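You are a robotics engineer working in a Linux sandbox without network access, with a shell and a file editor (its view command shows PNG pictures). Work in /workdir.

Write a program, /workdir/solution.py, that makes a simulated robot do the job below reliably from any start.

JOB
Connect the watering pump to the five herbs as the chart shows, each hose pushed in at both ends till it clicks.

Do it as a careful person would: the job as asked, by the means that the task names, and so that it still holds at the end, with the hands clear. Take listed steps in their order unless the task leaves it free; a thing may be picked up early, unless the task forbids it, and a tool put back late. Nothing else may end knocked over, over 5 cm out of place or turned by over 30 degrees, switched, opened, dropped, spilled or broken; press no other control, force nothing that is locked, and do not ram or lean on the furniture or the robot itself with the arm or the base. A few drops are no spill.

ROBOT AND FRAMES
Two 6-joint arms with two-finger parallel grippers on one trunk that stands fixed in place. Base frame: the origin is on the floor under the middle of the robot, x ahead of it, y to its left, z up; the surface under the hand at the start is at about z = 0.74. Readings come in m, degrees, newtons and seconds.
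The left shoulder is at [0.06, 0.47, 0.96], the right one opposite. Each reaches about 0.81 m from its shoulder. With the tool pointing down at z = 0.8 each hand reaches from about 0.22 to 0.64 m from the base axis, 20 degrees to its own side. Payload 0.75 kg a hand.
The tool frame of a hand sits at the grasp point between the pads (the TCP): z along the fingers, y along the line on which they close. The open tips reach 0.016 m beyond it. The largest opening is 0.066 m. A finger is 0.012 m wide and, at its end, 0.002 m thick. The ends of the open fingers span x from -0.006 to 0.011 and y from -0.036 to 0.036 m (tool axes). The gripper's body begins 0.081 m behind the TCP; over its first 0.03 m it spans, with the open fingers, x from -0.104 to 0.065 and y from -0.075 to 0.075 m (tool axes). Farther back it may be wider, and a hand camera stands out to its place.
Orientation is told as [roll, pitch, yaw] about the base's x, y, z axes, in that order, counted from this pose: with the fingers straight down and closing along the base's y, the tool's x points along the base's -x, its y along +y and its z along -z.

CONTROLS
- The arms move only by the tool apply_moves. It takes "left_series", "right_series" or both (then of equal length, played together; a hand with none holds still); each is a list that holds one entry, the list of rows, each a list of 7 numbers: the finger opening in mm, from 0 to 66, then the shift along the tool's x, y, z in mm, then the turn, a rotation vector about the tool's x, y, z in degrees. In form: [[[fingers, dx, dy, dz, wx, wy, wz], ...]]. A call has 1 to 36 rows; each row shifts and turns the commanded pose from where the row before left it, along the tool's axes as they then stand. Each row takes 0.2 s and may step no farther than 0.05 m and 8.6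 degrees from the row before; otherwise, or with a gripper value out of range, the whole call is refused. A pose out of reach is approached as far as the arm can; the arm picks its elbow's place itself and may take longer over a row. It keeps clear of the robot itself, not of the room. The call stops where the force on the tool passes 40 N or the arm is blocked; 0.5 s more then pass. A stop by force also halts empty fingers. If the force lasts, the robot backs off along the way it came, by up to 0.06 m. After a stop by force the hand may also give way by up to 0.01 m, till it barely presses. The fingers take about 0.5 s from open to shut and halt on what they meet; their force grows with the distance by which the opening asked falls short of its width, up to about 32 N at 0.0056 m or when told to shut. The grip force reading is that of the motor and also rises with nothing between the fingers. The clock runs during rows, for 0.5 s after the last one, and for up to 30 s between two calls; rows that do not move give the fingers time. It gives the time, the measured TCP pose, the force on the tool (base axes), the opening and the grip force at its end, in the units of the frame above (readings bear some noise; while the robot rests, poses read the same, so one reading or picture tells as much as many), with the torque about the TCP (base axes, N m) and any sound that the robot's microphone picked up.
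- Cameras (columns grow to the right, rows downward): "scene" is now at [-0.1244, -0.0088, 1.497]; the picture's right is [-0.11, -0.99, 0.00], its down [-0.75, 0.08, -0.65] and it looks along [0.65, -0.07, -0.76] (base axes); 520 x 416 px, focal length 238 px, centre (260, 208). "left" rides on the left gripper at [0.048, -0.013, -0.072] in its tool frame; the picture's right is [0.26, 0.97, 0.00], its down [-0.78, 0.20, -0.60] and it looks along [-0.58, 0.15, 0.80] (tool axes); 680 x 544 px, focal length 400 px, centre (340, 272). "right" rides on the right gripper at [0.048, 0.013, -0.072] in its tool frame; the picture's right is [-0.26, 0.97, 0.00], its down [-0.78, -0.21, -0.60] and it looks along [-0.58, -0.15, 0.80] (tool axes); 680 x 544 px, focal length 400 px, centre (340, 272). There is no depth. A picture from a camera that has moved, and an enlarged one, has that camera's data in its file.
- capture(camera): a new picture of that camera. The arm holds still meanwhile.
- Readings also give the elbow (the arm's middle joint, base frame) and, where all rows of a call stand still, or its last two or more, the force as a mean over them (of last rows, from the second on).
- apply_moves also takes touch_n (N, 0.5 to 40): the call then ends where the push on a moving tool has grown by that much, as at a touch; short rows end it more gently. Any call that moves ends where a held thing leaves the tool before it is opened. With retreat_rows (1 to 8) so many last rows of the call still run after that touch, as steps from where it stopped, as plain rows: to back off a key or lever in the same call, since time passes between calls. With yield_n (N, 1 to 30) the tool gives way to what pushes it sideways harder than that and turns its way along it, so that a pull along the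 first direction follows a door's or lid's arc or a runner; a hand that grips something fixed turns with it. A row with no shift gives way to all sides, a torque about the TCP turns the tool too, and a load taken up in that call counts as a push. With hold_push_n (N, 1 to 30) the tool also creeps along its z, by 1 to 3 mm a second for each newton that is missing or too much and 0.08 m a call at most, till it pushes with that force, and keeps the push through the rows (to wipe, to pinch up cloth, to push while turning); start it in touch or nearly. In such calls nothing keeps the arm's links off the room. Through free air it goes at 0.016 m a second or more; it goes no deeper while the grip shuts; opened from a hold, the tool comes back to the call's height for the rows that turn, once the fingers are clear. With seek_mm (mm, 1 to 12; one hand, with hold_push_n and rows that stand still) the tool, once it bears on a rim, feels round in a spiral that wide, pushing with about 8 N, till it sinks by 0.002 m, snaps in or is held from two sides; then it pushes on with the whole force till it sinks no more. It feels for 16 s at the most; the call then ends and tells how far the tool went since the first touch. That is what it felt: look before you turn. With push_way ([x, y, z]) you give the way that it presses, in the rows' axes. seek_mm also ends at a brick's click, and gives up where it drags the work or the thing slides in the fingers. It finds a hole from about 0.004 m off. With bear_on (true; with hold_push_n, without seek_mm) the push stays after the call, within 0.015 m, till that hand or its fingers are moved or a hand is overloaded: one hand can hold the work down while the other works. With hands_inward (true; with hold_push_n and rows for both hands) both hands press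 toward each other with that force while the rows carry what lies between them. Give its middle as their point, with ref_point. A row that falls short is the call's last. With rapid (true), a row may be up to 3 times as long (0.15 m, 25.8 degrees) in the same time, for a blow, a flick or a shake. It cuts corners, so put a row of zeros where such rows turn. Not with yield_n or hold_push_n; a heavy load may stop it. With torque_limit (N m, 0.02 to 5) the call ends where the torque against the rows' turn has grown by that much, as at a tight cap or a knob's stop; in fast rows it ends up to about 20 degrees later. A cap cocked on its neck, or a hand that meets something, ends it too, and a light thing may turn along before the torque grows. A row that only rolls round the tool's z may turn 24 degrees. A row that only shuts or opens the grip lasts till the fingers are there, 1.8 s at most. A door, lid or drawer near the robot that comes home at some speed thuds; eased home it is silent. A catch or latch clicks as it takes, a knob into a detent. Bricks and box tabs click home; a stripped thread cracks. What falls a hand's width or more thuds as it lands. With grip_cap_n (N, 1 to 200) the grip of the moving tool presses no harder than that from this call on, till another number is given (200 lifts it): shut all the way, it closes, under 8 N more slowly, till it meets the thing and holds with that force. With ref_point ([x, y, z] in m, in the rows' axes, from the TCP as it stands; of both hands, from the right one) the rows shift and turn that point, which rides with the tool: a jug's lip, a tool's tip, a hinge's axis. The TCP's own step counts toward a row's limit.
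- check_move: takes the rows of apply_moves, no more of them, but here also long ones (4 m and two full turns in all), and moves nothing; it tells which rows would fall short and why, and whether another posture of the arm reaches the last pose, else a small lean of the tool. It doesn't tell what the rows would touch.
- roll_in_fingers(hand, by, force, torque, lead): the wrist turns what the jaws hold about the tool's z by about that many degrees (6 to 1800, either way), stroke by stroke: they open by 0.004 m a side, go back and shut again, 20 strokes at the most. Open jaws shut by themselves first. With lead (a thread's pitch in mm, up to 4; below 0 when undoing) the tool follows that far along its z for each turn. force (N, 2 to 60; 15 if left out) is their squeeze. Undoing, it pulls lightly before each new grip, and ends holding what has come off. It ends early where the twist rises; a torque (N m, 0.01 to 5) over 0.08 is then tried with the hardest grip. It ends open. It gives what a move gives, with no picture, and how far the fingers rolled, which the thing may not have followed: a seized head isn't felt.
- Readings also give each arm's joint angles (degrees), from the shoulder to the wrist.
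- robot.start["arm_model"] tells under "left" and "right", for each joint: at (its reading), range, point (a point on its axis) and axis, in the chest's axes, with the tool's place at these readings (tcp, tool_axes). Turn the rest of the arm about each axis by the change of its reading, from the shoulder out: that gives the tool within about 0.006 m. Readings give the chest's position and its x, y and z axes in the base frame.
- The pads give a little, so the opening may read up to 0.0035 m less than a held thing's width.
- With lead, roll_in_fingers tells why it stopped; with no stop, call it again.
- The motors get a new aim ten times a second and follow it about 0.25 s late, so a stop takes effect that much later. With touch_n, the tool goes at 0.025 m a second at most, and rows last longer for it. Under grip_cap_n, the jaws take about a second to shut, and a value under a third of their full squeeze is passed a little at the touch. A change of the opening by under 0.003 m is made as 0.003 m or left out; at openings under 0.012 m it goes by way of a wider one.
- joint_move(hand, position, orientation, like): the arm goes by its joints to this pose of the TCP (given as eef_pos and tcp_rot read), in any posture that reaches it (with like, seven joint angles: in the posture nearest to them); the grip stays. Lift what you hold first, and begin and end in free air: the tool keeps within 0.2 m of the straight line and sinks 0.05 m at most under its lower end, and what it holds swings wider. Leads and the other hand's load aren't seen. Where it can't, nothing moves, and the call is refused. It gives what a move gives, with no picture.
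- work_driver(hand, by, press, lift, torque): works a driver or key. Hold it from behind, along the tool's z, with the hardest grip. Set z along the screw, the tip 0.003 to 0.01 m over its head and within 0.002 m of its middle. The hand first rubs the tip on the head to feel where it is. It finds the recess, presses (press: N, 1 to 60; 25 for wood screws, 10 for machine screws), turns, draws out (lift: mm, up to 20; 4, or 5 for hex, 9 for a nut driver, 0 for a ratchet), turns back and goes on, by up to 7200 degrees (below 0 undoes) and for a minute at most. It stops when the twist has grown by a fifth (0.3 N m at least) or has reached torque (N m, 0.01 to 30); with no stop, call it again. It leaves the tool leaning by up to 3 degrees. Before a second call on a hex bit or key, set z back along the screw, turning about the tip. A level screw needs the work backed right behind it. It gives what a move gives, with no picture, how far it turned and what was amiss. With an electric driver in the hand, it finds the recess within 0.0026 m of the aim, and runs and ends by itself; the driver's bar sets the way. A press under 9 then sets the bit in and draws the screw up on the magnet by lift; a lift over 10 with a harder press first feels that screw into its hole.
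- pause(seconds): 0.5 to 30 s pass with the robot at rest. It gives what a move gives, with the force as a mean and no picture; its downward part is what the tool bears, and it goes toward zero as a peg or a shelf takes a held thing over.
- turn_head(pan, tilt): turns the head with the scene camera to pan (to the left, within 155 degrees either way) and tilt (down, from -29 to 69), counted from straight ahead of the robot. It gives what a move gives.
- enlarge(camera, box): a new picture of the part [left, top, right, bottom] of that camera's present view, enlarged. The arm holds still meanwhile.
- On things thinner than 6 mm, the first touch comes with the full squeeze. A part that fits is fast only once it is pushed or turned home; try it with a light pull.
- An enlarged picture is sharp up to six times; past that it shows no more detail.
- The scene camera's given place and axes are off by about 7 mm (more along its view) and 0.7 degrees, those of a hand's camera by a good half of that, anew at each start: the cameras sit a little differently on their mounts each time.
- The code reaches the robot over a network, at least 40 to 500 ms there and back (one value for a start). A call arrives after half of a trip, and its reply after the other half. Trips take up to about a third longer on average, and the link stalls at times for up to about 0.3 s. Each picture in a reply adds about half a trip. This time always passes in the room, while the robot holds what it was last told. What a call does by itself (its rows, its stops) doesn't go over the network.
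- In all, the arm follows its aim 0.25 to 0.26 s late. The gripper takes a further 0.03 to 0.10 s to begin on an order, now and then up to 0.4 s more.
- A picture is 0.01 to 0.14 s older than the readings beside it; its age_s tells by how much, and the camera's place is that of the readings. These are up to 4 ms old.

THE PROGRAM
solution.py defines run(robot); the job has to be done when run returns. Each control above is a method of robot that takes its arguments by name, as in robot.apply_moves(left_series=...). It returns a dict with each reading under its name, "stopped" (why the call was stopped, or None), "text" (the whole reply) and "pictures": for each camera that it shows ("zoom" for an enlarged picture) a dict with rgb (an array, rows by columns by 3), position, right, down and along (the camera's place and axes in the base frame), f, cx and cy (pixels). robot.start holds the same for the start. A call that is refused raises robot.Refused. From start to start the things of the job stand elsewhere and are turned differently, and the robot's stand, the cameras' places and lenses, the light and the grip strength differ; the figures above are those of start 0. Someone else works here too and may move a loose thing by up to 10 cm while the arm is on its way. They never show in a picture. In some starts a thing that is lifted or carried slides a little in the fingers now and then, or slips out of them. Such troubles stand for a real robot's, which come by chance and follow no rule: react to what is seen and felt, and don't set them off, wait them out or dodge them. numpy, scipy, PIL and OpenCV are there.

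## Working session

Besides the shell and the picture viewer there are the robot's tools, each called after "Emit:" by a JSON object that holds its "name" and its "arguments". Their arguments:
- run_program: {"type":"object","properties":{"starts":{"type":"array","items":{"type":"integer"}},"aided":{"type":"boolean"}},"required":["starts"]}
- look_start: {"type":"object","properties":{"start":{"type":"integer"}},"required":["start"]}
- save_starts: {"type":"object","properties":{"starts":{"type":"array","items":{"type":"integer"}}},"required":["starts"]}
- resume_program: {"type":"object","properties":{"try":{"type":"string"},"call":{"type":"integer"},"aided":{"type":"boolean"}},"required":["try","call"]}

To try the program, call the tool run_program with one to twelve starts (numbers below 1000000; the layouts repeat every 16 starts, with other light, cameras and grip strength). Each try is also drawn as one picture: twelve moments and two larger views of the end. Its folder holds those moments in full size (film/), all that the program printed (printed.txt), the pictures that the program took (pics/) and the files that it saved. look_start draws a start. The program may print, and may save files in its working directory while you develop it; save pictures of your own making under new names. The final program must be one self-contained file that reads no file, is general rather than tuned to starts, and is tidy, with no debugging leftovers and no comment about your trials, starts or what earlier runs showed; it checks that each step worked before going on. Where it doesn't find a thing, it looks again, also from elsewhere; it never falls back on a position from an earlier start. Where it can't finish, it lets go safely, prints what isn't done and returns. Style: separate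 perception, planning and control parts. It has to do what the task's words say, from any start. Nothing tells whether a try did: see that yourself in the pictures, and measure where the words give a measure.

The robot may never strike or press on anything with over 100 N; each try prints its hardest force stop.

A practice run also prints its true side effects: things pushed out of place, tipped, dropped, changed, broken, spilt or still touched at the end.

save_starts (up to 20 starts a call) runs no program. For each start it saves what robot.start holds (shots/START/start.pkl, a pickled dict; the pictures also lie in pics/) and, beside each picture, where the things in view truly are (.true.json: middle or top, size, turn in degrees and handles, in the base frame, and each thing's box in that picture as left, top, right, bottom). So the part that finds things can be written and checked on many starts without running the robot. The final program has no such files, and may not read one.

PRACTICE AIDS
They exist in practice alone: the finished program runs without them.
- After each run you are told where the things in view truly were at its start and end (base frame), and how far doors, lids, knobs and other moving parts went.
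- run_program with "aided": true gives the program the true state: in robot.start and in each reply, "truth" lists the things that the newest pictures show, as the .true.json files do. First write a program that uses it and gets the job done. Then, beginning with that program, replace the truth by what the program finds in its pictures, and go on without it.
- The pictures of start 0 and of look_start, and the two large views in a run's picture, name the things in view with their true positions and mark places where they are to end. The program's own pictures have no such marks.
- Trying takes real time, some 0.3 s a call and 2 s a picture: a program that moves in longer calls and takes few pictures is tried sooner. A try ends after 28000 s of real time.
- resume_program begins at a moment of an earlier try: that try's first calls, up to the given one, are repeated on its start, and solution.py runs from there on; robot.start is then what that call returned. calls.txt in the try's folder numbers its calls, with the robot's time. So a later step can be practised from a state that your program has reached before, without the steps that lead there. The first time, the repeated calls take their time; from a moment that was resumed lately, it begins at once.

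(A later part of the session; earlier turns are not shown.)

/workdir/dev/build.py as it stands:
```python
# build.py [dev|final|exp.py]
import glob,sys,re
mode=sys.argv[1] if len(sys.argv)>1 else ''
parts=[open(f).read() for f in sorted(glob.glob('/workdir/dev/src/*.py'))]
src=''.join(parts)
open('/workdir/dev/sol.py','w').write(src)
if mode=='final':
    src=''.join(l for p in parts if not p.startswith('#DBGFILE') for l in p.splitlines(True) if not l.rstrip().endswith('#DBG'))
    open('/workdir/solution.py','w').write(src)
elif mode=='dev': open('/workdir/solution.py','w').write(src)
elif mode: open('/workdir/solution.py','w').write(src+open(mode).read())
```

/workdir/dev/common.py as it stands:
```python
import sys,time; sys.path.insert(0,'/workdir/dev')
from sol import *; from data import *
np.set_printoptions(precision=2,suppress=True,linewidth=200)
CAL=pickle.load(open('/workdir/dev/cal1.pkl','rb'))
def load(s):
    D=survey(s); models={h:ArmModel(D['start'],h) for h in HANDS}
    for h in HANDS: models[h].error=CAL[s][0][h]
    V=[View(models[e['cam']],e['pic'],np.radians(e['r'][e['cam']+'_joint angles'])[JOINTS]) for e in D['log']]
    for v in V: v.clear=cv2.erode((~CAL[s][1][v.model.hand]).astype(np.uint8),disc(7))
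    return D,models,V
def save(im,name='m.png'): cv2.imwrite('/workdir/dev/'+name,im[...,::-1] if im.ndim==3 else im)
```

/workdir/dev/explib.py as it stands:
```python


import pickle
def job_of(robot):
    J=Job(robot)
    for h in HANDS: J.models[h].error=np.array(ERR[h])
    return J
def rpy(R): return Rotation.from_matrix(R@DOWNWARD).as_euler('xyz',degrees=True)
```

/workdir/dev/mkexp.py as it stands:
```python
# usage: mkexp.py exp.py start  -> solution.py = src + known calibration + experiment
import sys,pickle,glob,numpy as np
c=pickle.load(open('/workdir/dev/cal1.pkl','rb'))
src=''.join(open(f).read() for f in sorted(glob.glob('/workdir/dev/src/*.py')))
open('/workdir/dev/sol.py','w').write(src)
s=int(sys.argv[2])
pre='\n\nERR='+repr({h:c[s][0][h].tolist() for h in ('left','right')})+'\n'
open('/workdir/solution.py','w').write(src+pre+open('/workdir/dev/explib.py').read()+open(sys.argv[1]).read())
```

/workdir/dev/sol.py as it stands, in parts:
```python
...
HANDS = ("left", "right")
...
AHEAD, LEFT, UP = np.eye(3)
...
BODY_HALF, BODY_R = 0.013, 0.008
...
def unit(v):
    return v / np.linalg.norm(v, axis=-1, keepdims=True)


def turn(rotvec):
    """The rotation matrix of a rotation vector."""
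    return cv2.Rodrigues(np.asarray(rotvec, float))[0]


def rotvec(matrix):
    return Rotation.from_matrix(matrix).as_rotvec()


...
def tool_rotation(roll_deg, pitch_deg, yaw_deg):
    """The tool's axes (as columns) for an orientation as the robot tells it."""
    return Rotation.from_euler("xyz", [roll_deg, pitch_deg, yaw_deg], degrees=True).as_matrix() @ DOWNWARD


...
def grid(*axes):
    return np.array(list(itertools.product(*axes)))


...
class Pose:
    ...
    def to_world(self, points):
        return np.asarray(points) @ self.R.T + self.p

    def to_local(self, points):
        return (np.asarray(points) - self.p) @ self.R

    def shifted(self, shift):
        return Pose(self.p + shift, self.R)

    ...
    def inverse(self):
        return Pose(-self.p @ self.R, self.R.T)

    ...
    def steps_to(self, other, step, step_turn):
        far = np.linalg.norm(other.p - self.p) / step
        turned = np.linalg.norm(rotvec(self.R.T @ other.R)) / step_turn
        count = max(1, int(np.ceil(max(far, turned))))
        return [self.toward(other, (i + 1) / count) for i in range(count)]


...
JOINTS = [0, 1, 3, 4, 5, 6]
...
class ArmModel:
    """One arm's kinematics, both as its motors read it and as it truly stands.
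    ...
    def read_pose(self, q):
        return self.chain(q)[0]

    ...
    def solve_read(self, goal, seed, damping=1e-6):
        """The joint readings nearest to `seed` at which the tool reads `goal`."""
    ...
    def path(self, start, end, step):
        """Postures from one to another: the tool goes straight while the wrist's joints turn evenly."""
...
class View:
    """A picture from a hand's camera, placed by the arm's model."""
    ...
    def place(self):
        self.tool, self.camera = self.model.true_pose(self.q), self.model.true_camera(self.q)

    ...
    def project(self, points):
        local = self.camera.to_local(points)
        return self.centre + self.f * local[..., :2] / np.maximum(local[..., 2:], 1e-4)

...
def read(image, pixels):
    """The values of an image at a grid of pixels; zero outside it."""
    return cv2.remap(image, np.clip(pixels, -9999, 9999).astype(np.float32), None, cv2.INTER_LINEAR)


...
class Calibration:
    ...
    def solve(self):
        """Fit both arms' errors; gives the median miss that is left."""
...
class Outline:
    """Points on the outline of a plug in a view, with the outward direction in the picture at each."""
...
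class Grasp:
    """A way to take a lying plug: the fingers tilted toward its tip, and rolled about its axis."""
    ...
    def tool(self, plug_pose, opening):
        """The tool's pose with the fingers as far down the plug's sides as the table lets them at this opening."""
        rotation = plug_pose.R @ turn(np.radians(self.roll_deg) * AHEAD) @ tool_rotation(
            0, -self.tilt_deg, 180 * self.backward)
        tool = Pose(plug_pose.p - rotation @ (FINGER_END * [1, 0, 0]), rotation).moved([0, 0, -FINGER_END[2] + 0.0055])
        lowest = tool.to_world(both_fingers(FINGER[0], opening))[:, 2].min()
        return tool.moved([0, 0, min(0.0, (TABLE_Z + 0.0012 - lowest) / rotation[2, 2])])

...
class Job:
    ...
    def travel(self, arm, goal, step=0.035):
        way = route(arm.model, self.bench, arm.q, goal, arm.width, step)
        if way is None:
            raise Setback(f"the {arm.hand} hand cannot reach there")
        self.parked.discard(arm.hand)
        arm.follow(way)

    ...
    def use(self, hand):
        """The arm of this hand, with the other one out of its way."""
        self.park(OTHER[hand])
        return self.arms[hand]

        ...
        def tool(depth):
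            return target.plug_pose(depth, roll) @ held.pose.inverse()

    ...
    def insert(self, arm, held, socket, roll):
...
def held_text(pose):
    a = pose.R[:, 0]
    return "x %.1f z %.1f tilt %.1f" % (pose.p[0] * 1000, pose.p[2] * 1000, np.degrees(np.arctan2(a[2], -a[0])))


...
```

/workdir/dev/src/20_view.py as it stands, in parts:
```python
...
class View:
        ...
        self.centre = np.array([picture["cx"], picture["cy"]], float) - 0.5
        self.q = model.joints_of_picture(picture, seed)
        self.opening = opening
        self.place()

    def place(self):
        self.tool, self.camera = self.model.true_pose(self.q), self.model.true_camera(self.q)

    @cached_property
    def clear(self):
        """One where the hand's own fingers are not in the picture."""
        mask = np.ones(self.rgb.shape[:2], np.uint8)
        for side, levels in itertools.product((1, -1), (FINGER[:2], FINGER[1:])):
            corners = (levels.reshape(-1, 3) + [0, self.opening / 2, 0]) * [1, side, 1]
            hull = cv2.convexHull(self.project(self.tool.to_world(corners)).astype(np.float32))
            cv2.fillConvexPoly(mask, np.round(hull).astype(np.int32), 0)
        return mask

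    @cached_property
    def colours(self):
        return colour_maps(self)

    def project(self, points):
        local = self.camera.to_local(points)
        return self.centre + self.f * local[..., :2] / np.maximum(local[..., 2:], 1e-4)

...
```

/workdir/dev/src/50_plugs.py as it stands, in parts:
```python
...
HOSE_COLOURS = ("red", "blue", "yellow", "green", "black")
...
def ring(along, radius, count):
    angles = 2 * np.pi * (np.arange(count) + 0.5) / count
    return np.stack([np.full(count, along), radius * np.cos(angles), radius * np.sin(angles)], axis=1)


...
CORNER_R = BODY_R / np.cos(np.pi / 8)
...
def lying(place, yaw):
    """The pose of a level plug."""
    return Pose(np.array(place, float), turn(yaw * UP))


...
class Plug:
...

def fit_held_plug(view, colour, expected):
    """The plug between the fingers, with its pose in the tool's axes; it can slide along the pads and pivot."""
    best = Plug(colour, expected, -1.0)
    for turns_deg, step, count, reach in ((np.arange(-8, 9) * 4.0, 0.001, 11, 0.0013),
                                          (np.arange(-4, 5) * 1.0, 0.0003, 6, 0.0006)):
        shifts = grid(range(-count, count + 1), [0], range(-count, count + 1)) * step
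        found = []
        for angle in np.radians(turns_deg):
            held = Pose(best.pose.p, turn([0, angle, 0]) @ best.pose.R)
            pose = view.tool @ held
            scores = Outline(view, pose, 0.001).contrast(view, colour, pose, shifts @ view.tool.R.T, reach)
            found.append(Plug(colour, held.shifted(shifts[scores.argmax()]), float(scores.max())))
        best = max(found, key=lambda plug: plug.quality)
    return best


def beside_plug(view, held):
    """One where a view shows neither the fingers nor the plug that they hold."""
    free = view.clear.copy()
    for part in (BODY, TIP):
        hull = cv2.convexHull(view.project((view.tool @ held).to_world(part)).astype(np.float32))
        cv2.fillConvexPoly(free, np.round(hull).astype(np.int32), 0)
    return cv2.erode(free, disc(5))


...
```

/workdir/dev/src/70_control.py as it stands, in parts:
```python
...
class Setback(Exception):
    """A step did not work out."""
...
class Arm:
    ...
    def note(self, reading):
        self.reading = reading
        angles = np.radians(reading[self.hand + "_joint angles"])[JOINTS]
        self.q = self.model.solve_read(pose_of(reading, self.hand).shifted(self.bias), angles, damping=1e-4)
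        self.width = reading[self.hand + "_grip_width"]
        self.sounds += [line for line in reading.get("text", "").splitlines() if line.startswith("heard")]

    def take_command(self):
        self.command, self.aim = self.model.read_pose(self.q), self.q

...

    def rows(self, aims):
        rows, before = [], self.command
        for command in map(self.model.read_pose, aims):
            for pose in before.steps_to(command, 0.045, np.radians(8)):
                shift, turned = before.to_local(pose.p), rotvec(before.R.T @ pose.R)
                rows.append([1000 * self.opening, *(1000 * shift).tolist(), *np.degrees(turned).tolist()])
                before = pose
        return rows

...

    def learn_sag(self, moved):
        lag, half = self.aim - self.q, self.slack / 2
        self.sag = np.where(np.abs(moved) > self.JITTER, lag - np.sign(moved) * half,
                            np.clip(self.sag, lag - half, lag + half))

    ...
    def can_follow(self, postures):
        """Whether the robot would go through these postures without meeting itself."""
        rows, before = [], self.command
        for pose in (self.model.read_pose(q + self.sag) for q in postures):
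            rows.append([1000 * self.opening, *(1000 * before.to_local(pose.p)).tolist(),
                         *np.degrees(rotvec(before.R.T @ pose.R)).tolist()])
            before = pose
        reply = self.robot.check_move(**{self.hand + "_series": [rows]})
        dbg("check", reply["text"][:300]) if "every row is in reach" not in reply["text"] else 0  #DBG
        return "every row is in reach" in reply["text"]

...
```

```bash
cd /workdir/runs/017_start0; sed -n 1125,1152p out.txt | cut -c1-260; grep -n "PLAN blue" out.txt | head -3 | cut -c1-200; sed -n 888,926p out.txt | cut -c1-200
```

```text
  glide [-2.8 -0.4 -0.9]
  enter [-0.  -0.4 -0.9] [-6.2, -6.4, 1.7]
  enter [ 0.2  0.1 -2.6] [-9.1, -8.9, 2.1]
  enter [ 3.8 -1.2 -3.1] [-4.4, -0.1, -0.7]
  push 4 [ 4.  -1.3 -3.1] [-8.8, -3.3, 1.9] []
  push 8 [ 5.5 -1.5 -3. ] [-9.3, -4.0, 0.2] []
  push 12 [ 6.4 -1.4 -3.2] [-15.9, -6.4, 0.5] []
  push 16 [ 7.  -1.  -3.4] [-19.6, -5.1, 1.4] []
  push 20 [ 7.5 -1.  -3.5] [-22.3, -4.5, -0.1] []
  push 24 [ 8.3 -0.8 -3.8] [-26.2, -5.0, -1.1] []
SETBACK the right arm stopped: stopped in row 3 (right hand): the arm was blocked; the commanded pose is now the measured one
locate blue [212.4 318.  748. ] [('blu', 212, 317, 0.79)]
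check left hand would fall short: row 17 (row 17: the arm would meet the robot's body; short by 0.028 m and 0.0 degrees; no clear posture reaches the last pose from here; it does with the tool turned by [-8.0, 10.0, 7.0] degrees about the base axes)
check left hand would fall short: row 16 (row 16: the arm would meet the robot's body; short by 0.018 m and 0.0 degrees; no clear posture reaches the last pose from here; it does with the tool turned by [-9.0, 10.0, 7.0] degrees about the base axes)
check left hand would fall short: row 17 (row 17: the arm would meet the robot's body; short by 0.066 m and 0.0 degrees; no clear posture reaches the last pose from here; it does with the tool turned by [-19.0, 20.0, 11.0] degrees about the base axes)
check left hand would fall short: row 16 (row 16: the arm would meet the robot's body; short by 0.044 m and 0.0 degrees; no clear posture reaches the last pose from here; it does with the tool turned by [-10.0, 11.0, 4.0] degrees about the base axes)
check left hand would fall short: row 15 (row 15: the arm would meet the robot's body; short by 0.035 m and 0.0 degrees; no clear posture reaches the last pose from here; it does with the tool turned by [-10.0, 11.0, 2.0] degrees about the base axes)
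check left hand would fall short: row 15 (row 15: the arm would meet the robot's body; short by 0.034 m and 0.0 degrees; no clear posture reaches the last pose from here; it does with the tool turned by [-11.0, 11.0, -1.0] degrees about the base axes)
check left hand would fall short: row 18 (row 18: the arm would meet the robot's body; short by 0.029 m and 0.0 degrees; no clear posture reaches the last pose from here; it does with the tool turned by [0.0, 15.0, -4.0] degrees about the base axes)
check left hand would fall short: row 15 (row 15: the arm would meet the robot's body; short by 0.031 m and 0.0 degrees; no clear posture reaches the last pose from here; it does with the tool turned by [0.0, 15.0, -1.0] degrees about the base axes)
check left hand would fall short: row 14 (row 14: the arm would meet the robot's body; short by 0.042 m and 0.0 degrees; no clear posture reaches the last pose from here; it does with the tool turned by [1.0, 15.0, 2.0] degrees about the base axes)
PLAN blue [477. 300. 780.] [212.4 317.6 748. ] None t 2218.8 2216.7
SETBACK the blue plug cannot be reached
locate blue [212.4 317.6 748. ] [('blu', 212, 318, 0.81)]
check left hand would fall short: row 17 (row 17: the arm would meet the robot's body; short by 0.026 m and 0.0 degrees; no clear posture reaches the last pose from here; it does with the tool turned by [-8.0, 10.0, 7.0] degrees about the base axes)
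check left hand would fall short: row 16 (row 16: the arm would meet the robot's body; short by 0.016 m and 0.0 degrees; no clear posture reaches the last pose from here; it does with the tool turned by [-9.0, 10.0, 7.0] degrees about the base axes)
check left hand would fall short: row 17 (row 17: the arm would meet the robot's body; short by 0.063 m and 0.0 degrees; no clear posture reaches the last pose from here; it does with the tool turned by [-19.0, 20.0, 11.0] degrees about the base axes)
check left hand would fall short: row 16 (row 16: the arm would meet the robot's body; short by 0.042 m and 0.0 degrees; no clear posture reaches the last pose from here; it does with the tool turned by [-10.0, 11.0, 4.0] degrees about the base axes)
1146:PLAN blue [477. 300. 780.] [212.4 317.6 748. ] None t 2218.8 2216.7
1158:PLAN blue [477. 300. 780.] [212.4 318.  748. ] None t 2229.2 2216.7
1170:PLAN blue [477. 300. 780.] [212.  317.6 748. ] None t 2239.7 2216.7
sight None fused [0. 0. 0.]
held x 2.4 z 12.7 tilt 26.0 q 0.46 w 0.0147 | truth-est [-2.6 -4.6  0.5] yaw 3.0 tilt 110 pitch 20.5
sight None fused [0. 0. 0.]
held x 3.0 z 14.9 tilt 35.0 q 0.30 w 0.0147 | truth-est [-2.7 -4.2  2.9] yaw -176.0 tilt 89 pitch -9.6
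sight [0.  0.3 0.6] fused [0.5 0.1 0.3]
  glide [-6.2 -0.2 -0. ]
  glide [-6.7  0.6 -0.5]
  glide [-4.7  2.9  3.5]
  glide [-2.1  3.1  2.6]
  glide [-2.4  1.   1.3]
  glide [-2.6 -1.8 -2.1]
  enter [-0.9 -2.2 -1.8] [-4.0, -4.1, 1.4]
  enter [ 2.4 -0.3 -0.9] [-5.4, -6.2, 1.2]
  enter [ 3.1  0.2 -1.9] [-7.8, -4.1, 1.2]
SETBACK the green plug does not go in
locate green [261.  149.4 748. ] [('blu', 212, 318, 0.89), ('blu', 212, 318, 0.89)]
locate green [261.  149.4 748. ] []
locate green [250.  75. 740.] []
locate green [250. 225. 740.] [('blu', 212, 318, 0.87)]
locate green [400.  75. 740.] [('gre', 407, -69, 0.49)]
PLAN green [481.7 -67.2 780. ] [407.6 -69.6 748. ] Grasp(hand='right', tilt_deg=27, roll_deg=0, backward=False) t 1721.7 1703.7
pick sees [2.  0.6 0. ] yaw -2.5 q 0.60 | truth-est [-3.6 -4.   2. ] yaw 118.0 tilt 82
pick sees [ 0.8 -0.4  0. ] yaw 4.0 q 0.53 | truth-est [-4.4 -3.6  2. ] yaw 118.0 tilt 82
down [-0.6  0.4 -0.9]
grip 0.0156 x 3.0 z 10.4 tilt 27.0
held x 6.7 z 16.0 tilt 63.0 q 0.26 w 0.0156 | truth-est [-3.2 -3.4  9. ] yaw 119.0 tilt 82 pitch -36.0
roll 0 cost 0.0
laid [407.5 -21.  754.4]
locate green [407.5 -21.  754.4] [('gre', 397, -16, 0.82), ('gre', 397, -16, 0.82)]
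PLAN green [481.7 -67.2 780. ] [397.4 -16.6 748. ] Grasp(hand='right', tilt_deg=27, roll_deg=0, backward=False) t 1721.7 1755.7
pick sees [10.  2.  0.] yaw 17.5 q 0.65 | truth-est [-13.4  -6.4  10. ] yaw 113.0 tilt 86
pick sees [-1.6 -4.4  0. ] yaw 11.0 q 0.42 | truth-est [-11.8  -2.   10. ] yaw 113.0 tilt 86
down [ 3.1 -1.7  2.5]
grip 0.015 x 7.2 z 13.2 tilt 27.0
held x 9.8 z 15.0 tilt 59.0 q 0.34 w 0.015 | truth-est [ 1.3 -2.9  4.2] yaw -140.0 tilt 86 pitch -32.5
roll 0 cost 0.0
laid [380.8 -24.4 752.4]
locate green [380.8 -24.4 752.4] [('gre', 371, -18, 0.86)]
PLAN green [481.7 -67.2 780. ] [371.6 -18.  748. ] Grasp(hand='right', tilt_deg=27, roll_deg=0, backward=False) t 1721.7 1790.7
```

```bash
cd /workdir/dev; python - <<'E'
p='/workdir/dev/src/70_control.py'; s=open(p).read()
a=s.index('    def rows(self, aims):'); b=s.index('    def learn_sag')
s=s[:a]+'''    def rows(self, poses):
        """The rows that lead the command through poses, in whole tenths as the robot takes them, and their end."""
        rows, at = [], self.command
        for pose in poses:
            shift = np.round(1000 * at.to_local(pose.p), 1)
            turned = np.round(np.degrees(rotvec(at.R.T @ pose.R)), 1)
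            rows.append([1000 * self.opening, *shift.tolist(), *turned.tolist()])
            at = at @ Pose(shift / 1000, turn(np.radians(turned)))
        return rows, at

    def play(self, aims, rest=0, **options):
        """Send the joints' aim through these postures, then wait some rows."""
        poses = [self.command]
        for aim in aims:
            poses += poses[-1].steps_to(self.model.read_pose(aim), 0.045, np.radians(8))
        rows, self.command = self.rows(poses[1:])
        rows += [[1000 * self.opening] + [0.0] * 6] * rest
        self.aim = self.model.solve_read(self.command, aims[-1] if aims else self.aim)
        for first in range(0, len(rows), 36):
            self.note(self.robot.apply_moves(**{self.hand + "_series": [rows[first:first + 36]]}, **options))
            if self.reading["stopped"]:
                self.take_command()
                raise Setback(f"the {self.hand} arm stopped: {self.reading['stopped']}")

'''+s[b:]
a=s.index('        rows, before = [], self.command\n        for pose in (self.model.read_pose(q + self.sag)'); b=s.index('        reply = self.robot.check_move')
s=s[:a]+'''        rows, _ = self.rows(self.model.read_pose(q + self.sag) for q in postures)
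'''+s[b:]
open(p,'w').write(s)
E
cat > e1.py <<'E'
def run(robot):
    J=job_of(robot); a=J.use('left'); m=a.model; L=[]
    a.opening=0.0
    g=Pose(np.array([0.42,0.077,0.83]),tool_rotation(0,-27,0)); J.travel(a,g)
    def rec(tag): L.append((tag,a.reading['time'],a.aim.copy(),a.q.copy(),np.array(a.reading['left_joint angles'])[JOINTS],a.reading['left_wrist_force']))
    def go(tag,aims,rest=1): a.play(aims,rest=rest); rec(tag)
    def line(v,n): return [m.solve_read(a.command.shifted(np.array(v)*(k+1)/n),a.aim) for k in range(n)]
    def raw(tag,rows):
        a.note(robot.apply_moves(left_series=[rows])); rec(tag)
    go('back',line([-0.036,0,0],3))
    for i in range(12): go('line6',line([0.003,0,0],6))
    for i in range(16): go('fine',line([0.0005,0,0],1))
    for i in range(4):
        go('rep-',line([-0.016,0,0],2)); go('rep+',line([0.016,0,0],4))
    for i in range(3): raw('tiny shift',[[0,-0.04,0,0,0,0,0]]*36)
    for i in range(2): raw('tiny turn',[[0,0,0,0,0,0.04,0]]*36)
    raw('zero',[[0,0,0,0,0,0,0]])
    print(a.reading['text']); print(robot.check_move(left_series=[[[0,0,0,5,0,0,0]]]).keys())
    pickle.dump(L,open('L.pkl','wb'))
E
python mkexp.py e1.py 0
cat > an.py <<'E'
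import sys; sys.path.insert(0,'/workdir/dev')
from common import *
np.set_printoptions(precision=2,suppress=True,linewidth=200,sign=' ',floatmode='fixed')
st=pickle.load(open('/workdir/shots/0/start.pkl','rb')); m=ArmModel(st,'left')
L=pickle.load(open(sorted(glob.glob('/workdir/runs/*/L.pkl'))[-1],'rb')); P=None
for i,(tag,t,aim,q,ang,F) in enumerate(L):
    A,Q=m.read_pose(aim),m.read_pose(q)
    print(tag,'lagq',np.degrees(aim-q),'lag',(A.p-Q.p)*1000,np.degrees(rotvec(A.R@Q.R.T)),'moved',(Q.p-(P or Q).p)*1000); P=Q
E
```

```text
(no output)
```

Emit:
{"name": "run_program", "arguments": {"starts": [0], "aided": true}}

```text
start 0: the program ran to its end; ended at 109 s after 46 calls; force stops 0; side effects: none; picture: runs/019_start0/film.png
truly, at the start (base frame, m): red hose middle [0.392, 0.049, 0.744]; red plug middle [0.351, 0.32, 0.748], turned 5.0 degrees; red plug middle [0.438, -0.221, 0.748], turned 19.0 degrees; blue hose middle [0.219, 0.039, 0.743]; blue plug middle [0.215, 0.318, 0.748], turned 16.0 degrees; blue plug middle [0.224, -0.239, 0.748], turned 34.0 degrees; yellow hose middle [0.319, -0.089, 0.743]; yellow plug middle [0.305, 0.189, 0.748], turned 18.0 degrees; yellow plug middle [0.333, -0.368, 0.748], turned 26.0 degrees; black hose middle [0.38, -0.028, 0.743]; black plug middle [0.392, 0.248, 0.748], turned 27.0 degrees; black plug middle [0.391, -0.304, 0.748], turned 19.0 degrees; green hose middle [0.252, -0.039, 0.743]; green plug middle [0.259, 0.24, 0.748], turned 17.0 degrees; green plug middle [0.245, -0.317, 0.748], turned 15.0 degrees
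truly, at the end (base frame, m): red hose middle [0.392, 0.049, 0.744]; red plug middle [0.351, 0.32, 0.748], turned 5.0 degrees; red plug middle [0.438, -0.221, 0.748], turned 19.0 degrees; blue hose middle [0.219, 0.039, 0.743]; blue plug middle [0.215, 0.318, 0.748], turned 16.0 degrees; blue plug middle [0.224, -0.239, 0.748], turned 34.0 degrees; yellow hose middle [0.319, -0.089, 0.743]; yellow plug middle [0.305, 0.189, 0.748], turned 18.0 degrees; yellow plug middle [0.333, -0.368, 0.748], turned 26.0 degrees; black hose middle [0.38, -0.028, 0.743]; black plug middle [0.392, 0.248, 0.748], turned 27.0 degrees; black plug middle [0.391, -0.304, 0.748], turned 19.0 degrees; green hose middle [0.252, -0.039, 0.743]; green plug middle [0.259, 0.24, 0.748], turned 17.0 degrees; green plug middle [0.245, -0.317, 0.748], turned 15.0 degrees; watering chart middle [0.792, -0.078, 0.873], turned -99.0 degrees
time: 108.6
left_eef_pos: [0.4216, 0.0722, 0.8267]
left_tcp_rot: [0.3, -23.5, -3.2]
left_wrist_force: [-3.7, 3.8, 1.2]
left_mean force: [-2.95, 3.77, 1.26]
left_moment: [0.0, 0.03, 0.02]
left_grip_width: 0.0
left_grasp_force: 25.0
left_joint angles: [54.5, 36.9, 0.0, 84.1, -25.4, 47.0, 66.8]
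left_elbow: [0.192, 0.285, 1.1641]
right_eef_pos: [0.289, -0.4222, 1.0201]
right_tcp_rot: [1.5, 2.1, 4.4]
right_wrist_force: [0.0, 0.7, -0.3]
right_mean force: [0.36, 0.04, -0.16]
right_moment: [0.02, -0.01, 0.05]
right_grip_width: 0.066
right_grasp_force: 0.0
right_joint angles: [10.3, -21.9, 0.0, 119.8, 1.7, 84.1, 5.6]
right_elbow: [0.004, -0.4799, 1.2611]
left joints allow a turn about the tool's z of: [240.0, -110.0]
chest position: [0.0001, 0.0001, 0.9601]
chest axes: [[1.0, 0.0, 0.0], [0.0, 1.0, 0.0], [0.0, 0.0, 1.0]]
head pan, tilt: [-6.0, 49.2]
dict_keys(['stopped', 'text', 'every row is in reach', 'truth', 'pictures'])
```

```bash
cd /workdir/dev; python an.py
```

```text
back lagq [ 0.23 -1.18  0.64 -0.58 -0.09  0.63] lag [-0.86 -0.40  7.77] [-0.58 -0.69 -0.04] moved [ 0.00  0.00  0.00]
line6 lagq [-0.08 -0.86  0.08 -0.44  0.08  0.17] lag [ 2.25 -0.46  7.61] [-0.49 -0.69  0.00] moved [-0.10  0.10  0.20]
line6 lagq [-0.15 -0.63 -0.24 -0.48 -0.02  0.28] lag [ 3.65 -1.53  7.25] [-0.68 -0.78  0.11] moved [ 1.60  1.10  0.40]
line6 lagq [-0.23 -0.37 -0.24 -0.37 -0.06  0.13] lag [ 3.65 -0.79  4.98] [-0.48 -0.59  0.10] moved [ 3.00 -0.70  2.30]
line6 lagq [-0.27 -0.12 -0.11 -0.42 -0.01  0.17] lag [ 3.25  0.84  2.12] [-0.11 -0.41  0.18] moved [ 3.40 -1.60  2.90]
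line6 lagq [-0.30  0.10 -0.36 -0.38 -0.06  0.02] lag [ 3.96  0.08  1.36] [-0.11 -0.41  0.08] moved [ 2.30  0.80  0.80]
line6 lagq [-0.22  0.38 -0.41 -0.43 -0.04  0.12] lag [ 3.36  0.01 -0.80] [ 0.07 -0.32  0.07] moved [ 3.60  0.10  2.20]
line6 lagq [-0.17  0.38 -0.40 -0.45 -0.03  0.18] lag [ 2.96 -0.15 -0.86] [ 0.07 -0.32  0.07] moved [ 3.40  0.20  0.10]
line6 lagq [-0.23  0.58 -0.72 -0.37  0.04  0.03] lag [ 3.97 -0.82 -1.13] [ 0.07 -0.32  0.07] moved [ 2.00  0.70  0.30]
line6 lagq [-0.24  0.41 -0.52 -0.42  0.11  0.07] lag [ 3.67  0.22 -0.59] [ 0.16 -0.33  0.11] moved [ 3.30 -1.00 -0.50]
line6 lagq [-0.20  0.43 -0.36 -0.52 -0.04  0.24] lag [ 3.17  0.45 -1.45] [ 0.16 -0.33  0.11] moved [ 3.50 -0.20  0.90]
line6 lagq [-0.22  0.42 -0.46 -0.42 -0.04  0.10] lag [ 3.48 -0.01 -0.91] [ 0.07 -0.32  0.07] moved [ 2.70  0.50 -0.50]
line6 lagq [-0.14  0.41 -0.44 -0.48  0.07  0.23] lag [ 2.88  0.02 -0.97] [ 0.16 -0.33  0.11] moved [ 3.60 -0.00  0.10]
fine lagq [-0.15  0.35 -0.37 -0.49  0.05  0.22] lag [ 2.83  0.30 -0.77] [ 0.16 -0.33  0.11] moved [ 0.50 -0.30 -0.20]
fine lagq [-0.17  0.41 -0.41 -0.49  0.03  0.21] lag [ 3.07  0.27 -1.08] [ 0.16 -0.33  0.11] moved [ 0.20 -0.00  0.30]
fine lagq [-0.20  0.43 -0.43 -0.49  0.02  0.18] lag [ 3.32  0.35 -1.18] [ 0.16 -0.33  0.11] moved [ 0.20 -0.10  0.10]
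fine lagq [-0.22  0.28 -0.22 -0.65 -0.07  0.30] lag [ 3.37  1.02 -0.68] [ 0.16 -0.43  0.11] moved [ 0.40 -0.70 -0.50]
fine lagq [-0.26  0.16 -0.09 -0.60 -0.19  0.24] lag [ 3.31  1.20 -0.28] [ 0.07 -0.42  0.07] moved [ 0.50 -0.20 -0.40]
fine lagq [-0.27  0.26 -0.30 -0.46  0.02  0.09] lag [ 3.46  1.08 -0.38] [ 0.16 -0.33  0.11] moved [ 0.30  0.10  0.10]
fine lagq [-0.30  0.29 -0.32 -0.45  0.00  0.06] lag [ 3.70  1.15 -0.48] [ 0.16 -0.33  0.11] moved [ 0.20 -0.10  0.10]
fine lagq [-0.22  0.25 -0.31 -0.45  0.06  0.12] lag [ 3.15  0.83 -0.18] [ 0.16 -0.33  0.11] moved [ 1.00  0.30 -0.30]
fine lagq [-0.25  0.27 -0.31 -0.46  0.03  0.10] lag [ 3.40  1.00 -0.38] [ 0.16 -0.33  0.11] moved [ 0.20 -0.20  0.20]
fine lagq [-0.23  0.19 -0.25 -0.45  0.05  0.11] lag [ 3.14  1.08  0.01] [ 0.16 -0.33  0.11] moved [ 0.70 -0.10 -0.40]
fine lagq [-0.26  0.22 -0.28 -0.44  0.04  0.08] lag [ 3.39  1.15 -0.09] [ 0.16 -0.33  0.11] moved [ 0.20 -0.10  0.10]
fine lagq [-0.19  0.25 -0.30 -0.46  0.06  0.16] lag [ 2.94  0.73 -0.29] [ 0.16 -0.33  0.11] moved [ 0.90  0.40  0.20]
fine lagq [-0.22  0.25 -0.26 -0.56 -0.11  0.22] lag [ 3.38  0.60 -0.29] [ 0.07 -0.42  0.07] moved [-0.00  0.10 -0.00]
fine lagq [-0.23  0.31 -0.23 -0.67 -0.06  0.41] lag [ 3.43  1.18 -0.89] [ 0.16 -0.43  0.21] moved [ 0.40 -0.60  0.60]
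fine lagq [-0.31  0.31 -0.25 -0.49 -0.08  0.12] lag [ 3.68  1.35 -0.99] [ 0.16 -0.33  0.11] moved [ 0.20 -0.20  0.10]
fine lagq [-0.20  0.34 -0.29 -0.51 -0.03  0.22] lag [ 3.02  0.73 -1.09] [ 0.16 -0.33  0.11] moved [ 1.10  0.60  0.10]
rep- lagq [ 0.28 -1.03  0.57 -0.76 -0.11  0.84] lag [-0.77 -0.79  7.20] [-0.49 -0.79  0.00] moved [-12.20   1.50  -8.30]
rep+ lagq [-0.22  0.34 -0.30 -0.64 -0.07  0.28] lag [ 3.52  0.83 -0.89] [ 0.16 -0.43  0.11] moved [11.70 -1.60  8.10]
rep- lagq [ 0.10 -0.88  0.36 -0.67 -0.18  0.68] lag [ 0.83 -0.79  6.90] [-0.58 -0.79  0.06] moved [-13.30   1.60  -7.80]
rep+ lagq [-0.26  0.53 -0.84 -0.43  0.17  0.07] lag [ 4.72 -0.57 -0.09] [ 0.07 -0.42  0.17] moved [12.10 -0.20  7.00]
rep- lagq [ 0.13 -0.90  0.24 -0.63  0.00  0.54] lag [ 0.83 -0.99  7.60] [-0.49 -0.79  0.00] moved [-12.10   0.40  -7.70]
rep+ lagq [-0.28  0.43 -0.53 -0.42  0.06  0.03] lag [ 4.02  0.53 -0.79] [ 0.16 -0.33  0.11] moved [12.80 -1.50  8.40]
rep- lagq [ 0.10 -0.89  0.36 -0.69 -0.12  0.60] lag [ 0.83 -0.59  7.00] [-0.49 -0.79  0.00] moved [-12.80   1.10  -7.80]
rep+ lagq [-0.27  0.28 -0.30 -0.46  0.00  0.09] lag [ 3.52  1.13 -0.49] [ 0.16 -0.33  0.11] moved [13.30 -1.70  7.50]
tiny shift lagq [-0.22  0.17  0.01 -0.60 -0.10  0.22] lag [ 2.63  1.83 -0.99] [ 0.25 -0.33  0.05] moved [ 0.90 -0.70  0.50]
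tiny shift lagq [-0.21  0.04  0.11 -0.45 -0.04  0.11] lag [ 2.02  2.13 -0.49] [ 0.26 -0.23  0.05] moved [ 0.60 -0.30 -0.50]
tiny shift lagq [-0.18 -0.01  0.16 -0.46 -0.03  0.14] lag [ 1.72  2.13 -0.29] [ 0.26 -0.23  0.05] moved [ 0.30 -0.00 -0.20]
tiny turn lagq [ 0.17 -0.13  0.79 -2.73 -1.17  2.23] lag [ 3.22  0.63  0.31] [-0.10 -1.82 -0.08] moved [-1.50  1.50 -0.60]
tiny turn lagq [ 0.44 -0.39  1.86 -4.47 -2.30  3.94] lag [ 3.02  1.33 -0.69] [-0.25 -2.91 -0.12] moved [ 0.20 -0.70  1.00]
zero lagq [ 0.47 -0.37  1.82 -4.52 -2.18  4.00] lag [ 2.92  1.43 -0.69] [-0.16 -2.91 -0.08] moved [ 0.10 -0.10 -0.00]
```

```bash
cd /workdir/runs/017_start0; cat > /workdir/dev/heldlib.py <<'E'
from common import *
def load_held(path):
    out=[]
    with open(path,'rb') as f:
        while True:
            try: out.append(pickle.load(f))
            except EOFError: return out
_M={}
def view_of(e,s):
    if s not in _M: _M[s]=pickle.load(open('/workdir/shots/%d/start.pkl'%s,'rb'))
    m=ArmModel(_M[s],e['hand']); m.error=e['error']
    v=View.__new__(View); v.model=m; v.rgb=cv2.imdecode(e['rgb'],1); v.f=e['f']; v.centre=e['centre']; v.q=e['q']; v.opening=e['width']; v.place(); return v
E
python - <<'E'
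import sys; sys.path.insert(0,'/workdir/dev')
from heldlib import *
H=load_held('held.pkl'); print(len(H)); last=None
for i,e in enumerate(H):
    b=[t['centre'] for t in e['truth'] if t['name']=='black plug' and t['centre'][1]<0.1]
    if b!=last: print(i,e['time'],e['colour'],b); last=b
E
ls pics | grep png | wc -l; ls pics | tail -3
```

```text
208
0 99.5 red [[0.391, -0.304, 0.748]]
92 902.4 black [[0.393, -0.319, 0.748]]
93 906.5 black [[0.389, -0.288, 0.749]]
94 908.8 black [[0.391, -0.287, 0.748]]
96 958.5 black [[0.385, -0.257, 0.801]]
97 962.3 black [[0.414, -0.036, 0.814]]
98 964.7 black [[0.423, -0.034, 0.778]]
99 966.8 black [[0.439, -0.038, 0.78]]
100 986.2 black [[0.416, -0.036, 0.81]]
101 988.6 black [[0.423, -0.035, 0.785]]
102 990.7 black [[0.442, -0.036, 0.781]]
103 1009.6 black [[0.414, -0.036, 0.811]]
104 1012.1 black [[0.424, -0.033, 0.786]]
105 1014.1 black [[0.441, -0.037, 0.778]]
106 1032.9 black [[0.415, -0.037, 0.811]]
107 1035.5 black [[0.426, -0.033, 0.787]]
108 1037.6 black [[0.44, -0.037, 0.777]]
109 1103.1 black [[0.378, -0.045, 0.802]]
110 1105.0 black [[0.411, -0.035, 0.813]]
111 1107.5 black [[0.428, -0.035, 0.78]]
112 1109.5 black [[0.44, -0.036, 0.78]]
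113 1128.4 black [[0.414, -0.035, 0.811]]
114 1130.8 black [[0.423, -0.034, 0.786]]
115 1132.9 black [[0.442, -0.035, 0.78]]
116 1151.8 black [[0.415, -0.036, 0.81]]
117 1154.3 black [[0.424, -0.034, 0.786]]
118 1156.4 black [[0.443, -0.036, 0.781]]
119 1203.2 yellow [[0.468, -0.036, 0.78]]
169 1774.0 green [[0.468, -0.036, 0.779]]
193 2033.8 green [[0.468, -0.036, 0.78]]
194 2065.7 green [[0.468, -0.037, 0.781]]
195 2102.3 green [[0.44, -0.081, 0.751]]
199 2128.3 green [[0.44, -0.081, 0.75]]
200 2130.8 green [[0.44, -0.08, 0.75]]
316
985_right.png
987_right.json
987_right.png
```

```bash
cd /workdir/runs/017_start0; python - <<'E'
import sys; sys.path.insert(0,'/workdir/dev')
from heldlib import *
H=load_held('held.pkl'); T=[]
for i in (0,3,6,96,99,122,141,169,170,193,194,195):
    e=H[i]; v=view_of(e,0); im=v.rgb.copy(); pose=v.tool@Pose(*e['held']); o=Outline(v,pose,0.001)
    for a in v.project(pose.to_world(o.points)): cv2.circle(im,tuple(np.round(a).astype(int).tolist()),1,(0,255,255),-1)
    im=im[::-1,::-1][170:544,170:510].copy(); cv2.putText(im,'%d %s'%(i,held_text(Pose(*e['held']))),(3,15),0,.5,(255,255,255)); T.append(im)
save(np.vstack([np.hstack(T[i:i+4]) for i in range(0,12,4)]))
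E
```

```text
(no output)
```

View /workdir/dev/m.png

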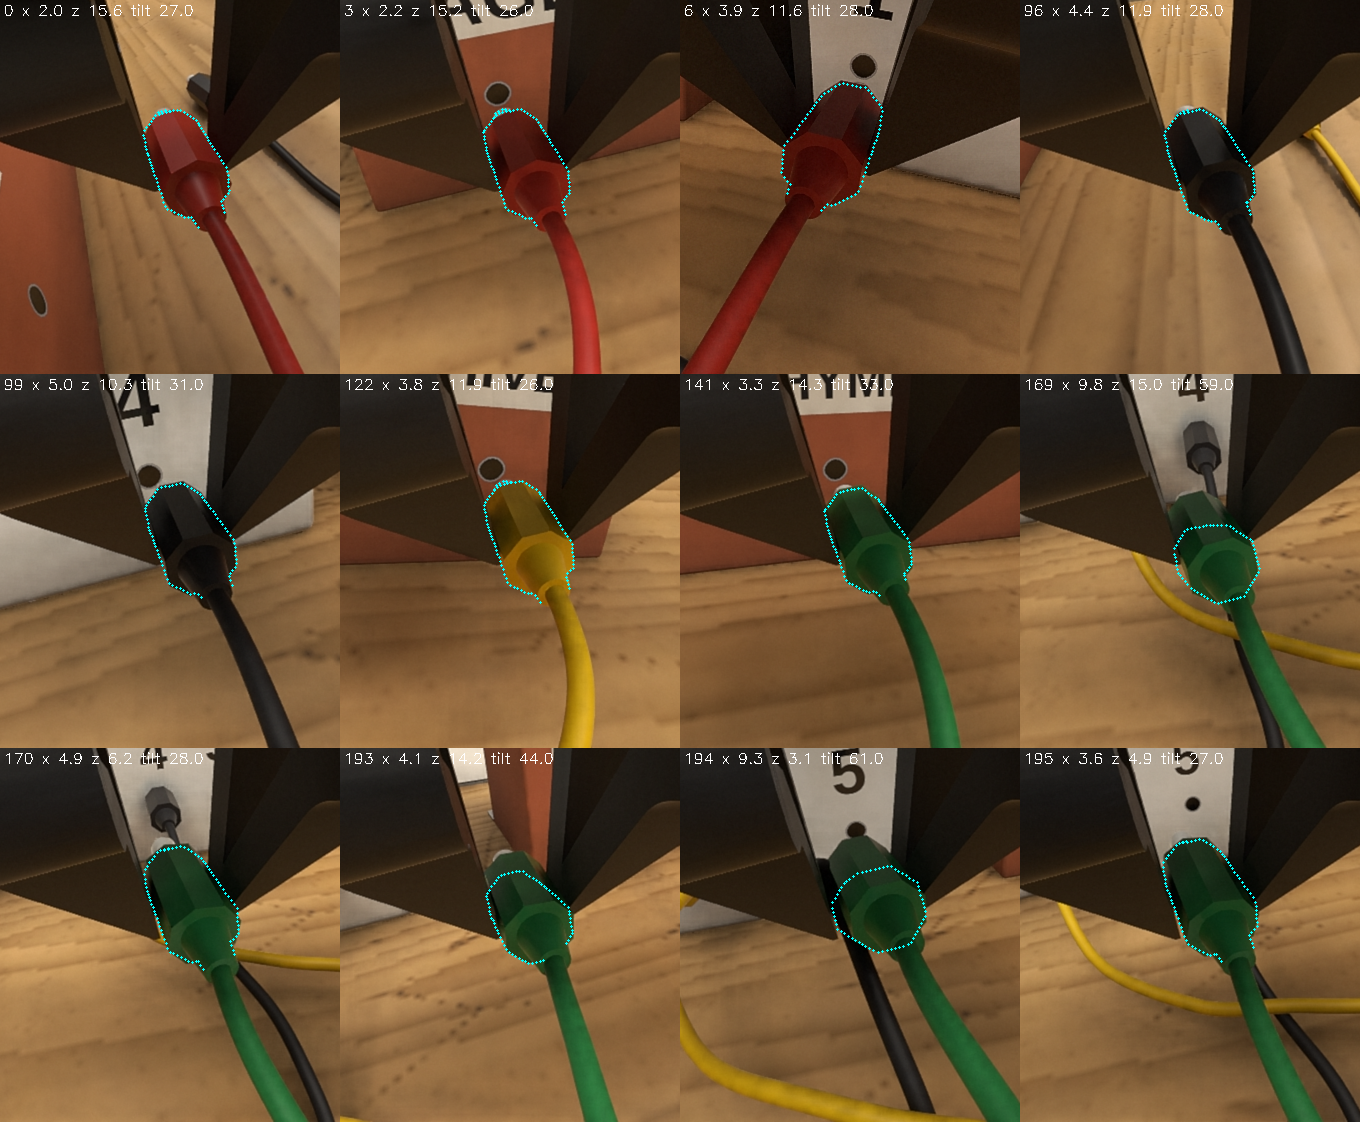

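```bash
cd /workdir/dev; cp ../runs/017_start0/held.pkl held017_0.pkl; python - <<'E'
p='/workdir/dev/src/20_view.py'; s=open(p).read()
s=s.replace('''    def project(self, points):''','''    @cached_property
    def shades(self):
        """The picture with equal steps for equal ratios of light, in the shade as in the open."""
        return np.log(cv2.GaussianBlur(self.rgb.astype(np.float32), (0, 0), 0.9) + 10.0)

    def project(self, points):''')
open(p,'w').write(s)
p='/workdir/dev/src/50_plugs.py'; s=open(p).read()
a=s.index('def fit_held_plug'); b=s.index('def beside_plug')
s=s[:a]+'''def plug_edges(view, pose, spacing):
    """Points (plug axes) on the outline of a plug and on the near rim of its body, with the normals in the picture."""
    outline, eye = Outline(view, pose, spacing), pose.to_local(view.camera.p)
    points, normals = [outline.points], [outline.normals]
    corners = ring(np.sign(eye[0]) * BODY_HALF, CORNER_R, 8)
    for first, last in zip(corners, np.roll(corners, -1, axis=0)) if abs(eye[0]) > BODY_HALF else ():
        if unit((first + last)[1:]) @ eye[1:] > BODY_R:
            points.append(np.linspace(first, last, int(np.linalg.norm(last - first) / spacing) + 2)[1:-1])
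            side = np.diff(view.project(pose.to_world([first, last])), axis=0)
            normals.append(np.repeat(unit(side[:, ::-1] * [1, -1]), len(points[-1]), axis=0))
    return np.vstack(points), np.vstack(normals)


def edge_strength(view, pixels, normals, reach):
    """From zero to one, how much the picture changes across edges at a grid of pixels."""
    change = read(view.shades, pixels + reach * normals) - read(view.shades, pixels - reach * normals)
    change = np.linalg.norm(change, axis=-1)
    return change / (change + 0.25)


def nudged(pose, step):
    """A pose shifted along its own axes and turned about them."""
    return pose @ Pose(step[:3], turn(step[3:]))


def track_plug(view, pose, spread, free=None):
    """Move a plug's pose, by about this spread in its own axes, onto the nearest edges; also gives how well they fit."""
    scale, total = view.f / view.camera.to_local(pose.p)[2], np.zeros(6)
    for reach in np.maximum(scale * np.array([0.0014, 0.0009, 0.0006, 0.0005]), 2.5):
        points, normals = plug_edges(view, pose, 0.0007)
        pixels = view.project(pose.to_world(points))
        offsets = np.linspace(-reach, reach, 25)
        across = pixels[:, None] + offsets[:, None] * normals[:, None]
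        strength = edge_strength(view, across, normals[:, None], 1.0)
        best = (strength * (1 - 0.5 * (offsets / reach) ** 2)).argmax(axis=1)
        around = np.clip(best[:, None] + np.arange(-2, 3), 0, 24)
        best = np.take_along_axis(around, np.take_along_axis(strength, around, 1).argmax(axis=1)[:, None], 1)[:, 0]
        weight = (strength.max(axis=1) - strength.min(axis=1)) * (np.abs(best - 12) < 12)
        if free is not None:
            weight *= read(free, across).min(axis=1)
        moves = np.stack([((view.project(nudged(pose, step).to_world(points)) - pixels) * normals).sum(axis=1) * 1e3
                          for step in 1e-3 * np.diag(spread)], axis=1)
        step = np.zeros(6)
        for _ in range(6):
            trust = weight / (1 + ((offsets[best] - moves @ step) / (0.3 * reach)) ** 2)
            step = np.linalg.solve(moves.T * trust @ moves / 3 + np.eye(6), moves.T * trust @ offsets[best] / 3 - total)
        pose, total = nudged(pose, step * spread), total + step
    return pose, float(np.mean(weight / (1 + ((offsets[best] - moves @ step) / 0.8) ** 2)))


def fit_held_plug(view, colour, expected):
    """The plug between the fingers, with its pose in the tool's axes; it can slide along the pads and pivot."""
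    shifts = grid(range(-12, 13), [0], range(-12, 13)) * 0.0008
    rough = []
    for angle in np.radians(np.arange(-6, 7) * 5.0):
        pose = view.tool @ Pose(expected.p, turn(angle * LEFT) @ expected.R)
        points, normals = plug_edges(view, pose, 0.0015)
        pixels = view.project(pose.to_world(points) + (shifts @ view.tool.R.T)[:, None])
        scores = edge_strength(view, pixels, normals, 2.5).mean(axis=1)
        rough.append((scores.max(), pose.shifted(view.tool.R @ shifts[scores.argmax()])))
    starts = [view.tool @ expected] + [pose for _, pose in sorted(rough, key=lambda option: -option[0])[:3]]
    spread = np.array([0.003, 0.0002, 0.003, 0.05, 0.15, 0.003])
    fits = [track_plug(view, pose, spread) for pose in starts]
    pose, quality = max([(fits[0][0], 1.1 * fits[0][1])] + fits[1:], key=lambda fit: fit[1])
    held = view.tool.inverse() @ pose
    axis = unit(held.R[:, 0] * [1, 0, 1])
    side = np.sign(expected.R[1, 1]) * LEFT
    return Plug(colour, Pose(held.p * [1, 0, 1], np.stack([axis, side, np.cross(axis, side)], axis=1)), quality)


'''+s[b:]
open(p,'w').write(s)
E
python build.py; cat > t14.py <<'E'
from heldlib import *
f=sys.argv[1]; s=int(f.split('_')[-1][:-4]); H=load_held(f); T=[]; R=[]
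nom=Grasp('left',27,0).held(lying([0.3,0,0.748],0)); t0=time.time()
for i,e in enumerate(H):
    v=view_of(e,s); p=fit_held_plug(v,e['colour'],nom); pose=v.tool@p.pose
    t=min((t for t in e['truth'] if t['name']==e['colour']+' plug'),key=lambda t:np.linalg.norm(t['centre']-pose.p))
    d=(t['centre']-pose.p)*1000; old=v.tool@Pose(*e['held']); do=(t['centre']-old.p)*1000
    pit=np.degrees(np.arcsin(pose.R[2,0])); tp=t['tilt']-90
    R.append((i,e['hand'],e['colour'],d,pit,tp,p.quality,do,np.degrees(np.arcsin(old.R[2,0])),pose.p,held_text(p.pose)))
    im=v.rgb.copy()
    for a in v.project(pose.to_world(plug_edges(v,pose,0.0015)[0])): cv2.circle(im,tuple(np.round(a).astype(int).tolist()),1,(0,255,255),-1)
    im=im[::-1,::-1][230:450,240:440].copy(); cv2.putText(im,'%d %.2f %.0f/%d'%(i,p.quality,pit,tp),(3,15),0,.5,(255,255,255)); T.append(im)
print('time',(time.time()-t0)/len(H))
for h in HANDS:
  for c in HOSE_COLOURS:
    L=[r for r in R if r[1]==h and r[2]==c and r[9][0]>0.40]
    if L: print(h,c,len(L),'d',np.median([r[3] for r in L],0),'sd',np.std([r[3] for r in L],0),'old sd',np.std([r[7] for r in L],0),'pitch err %.1f sd %.1f'%(np.median([r[4]-r[5] for r in L]),np.std([r[4]-r[5] for r in L])),'q %.2f %.2f'%(min(r[6] for r in L),np.median([r[6] for r in L])))
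W=sorted(R,key=lambda r:-abs(r[4]-r[5]))[:14]+R[::len(R)//14][:14]
save(np.vstack([np.hstack([T[r[0]] for r in W[i:i+7]]) for i in range(0,28,7)]))
E
python t14.py held017_0.pkl
```

```text
time 0.07089161070493552
left red 84 d [ 1.08 -4.3   0.56] sd [0.29 0.36 0.29] old sd [0.6  0.36 0.47] pitch err -0.2 sd 0.3 q 0.40 0.44
left black 3 d [ 2.64 -4.07  0.22] sd [0.21 0.12 0.24] old sd [4.55 0.13 2.3 ] pitch err 0.0 sd 0.4 q 0.41 0.44
right red 4 d [-4.1  -4.6   0.32] sd [0.09 0.62 0.3 ] old sd [0.09 0.56 0.45] pitch err -0.3 sd 0.6 q 0.28 0.30
right yellow 12 d [-1.33 -4.32  0.46] sd [2.42 0.36 0.52] old sd [2.49 0.34 1.29] pitch err -0.6 sd 1.3 q 0.22 0.25
right green 67 d [-1.58 -4.27  0.27] sd [2.31 0.37 0.55] old sd [1.64 0.36 1.27] pitch err -0.7 sd 3.6 q 0.25 0.32
right black 21 d [-1.55 -4.24  0.44] sd [0.34 0.31 0.25] old sd [0.53 0.31 0.46] pitch err -0.4 sd 0.3 q 0.41 0.42
```

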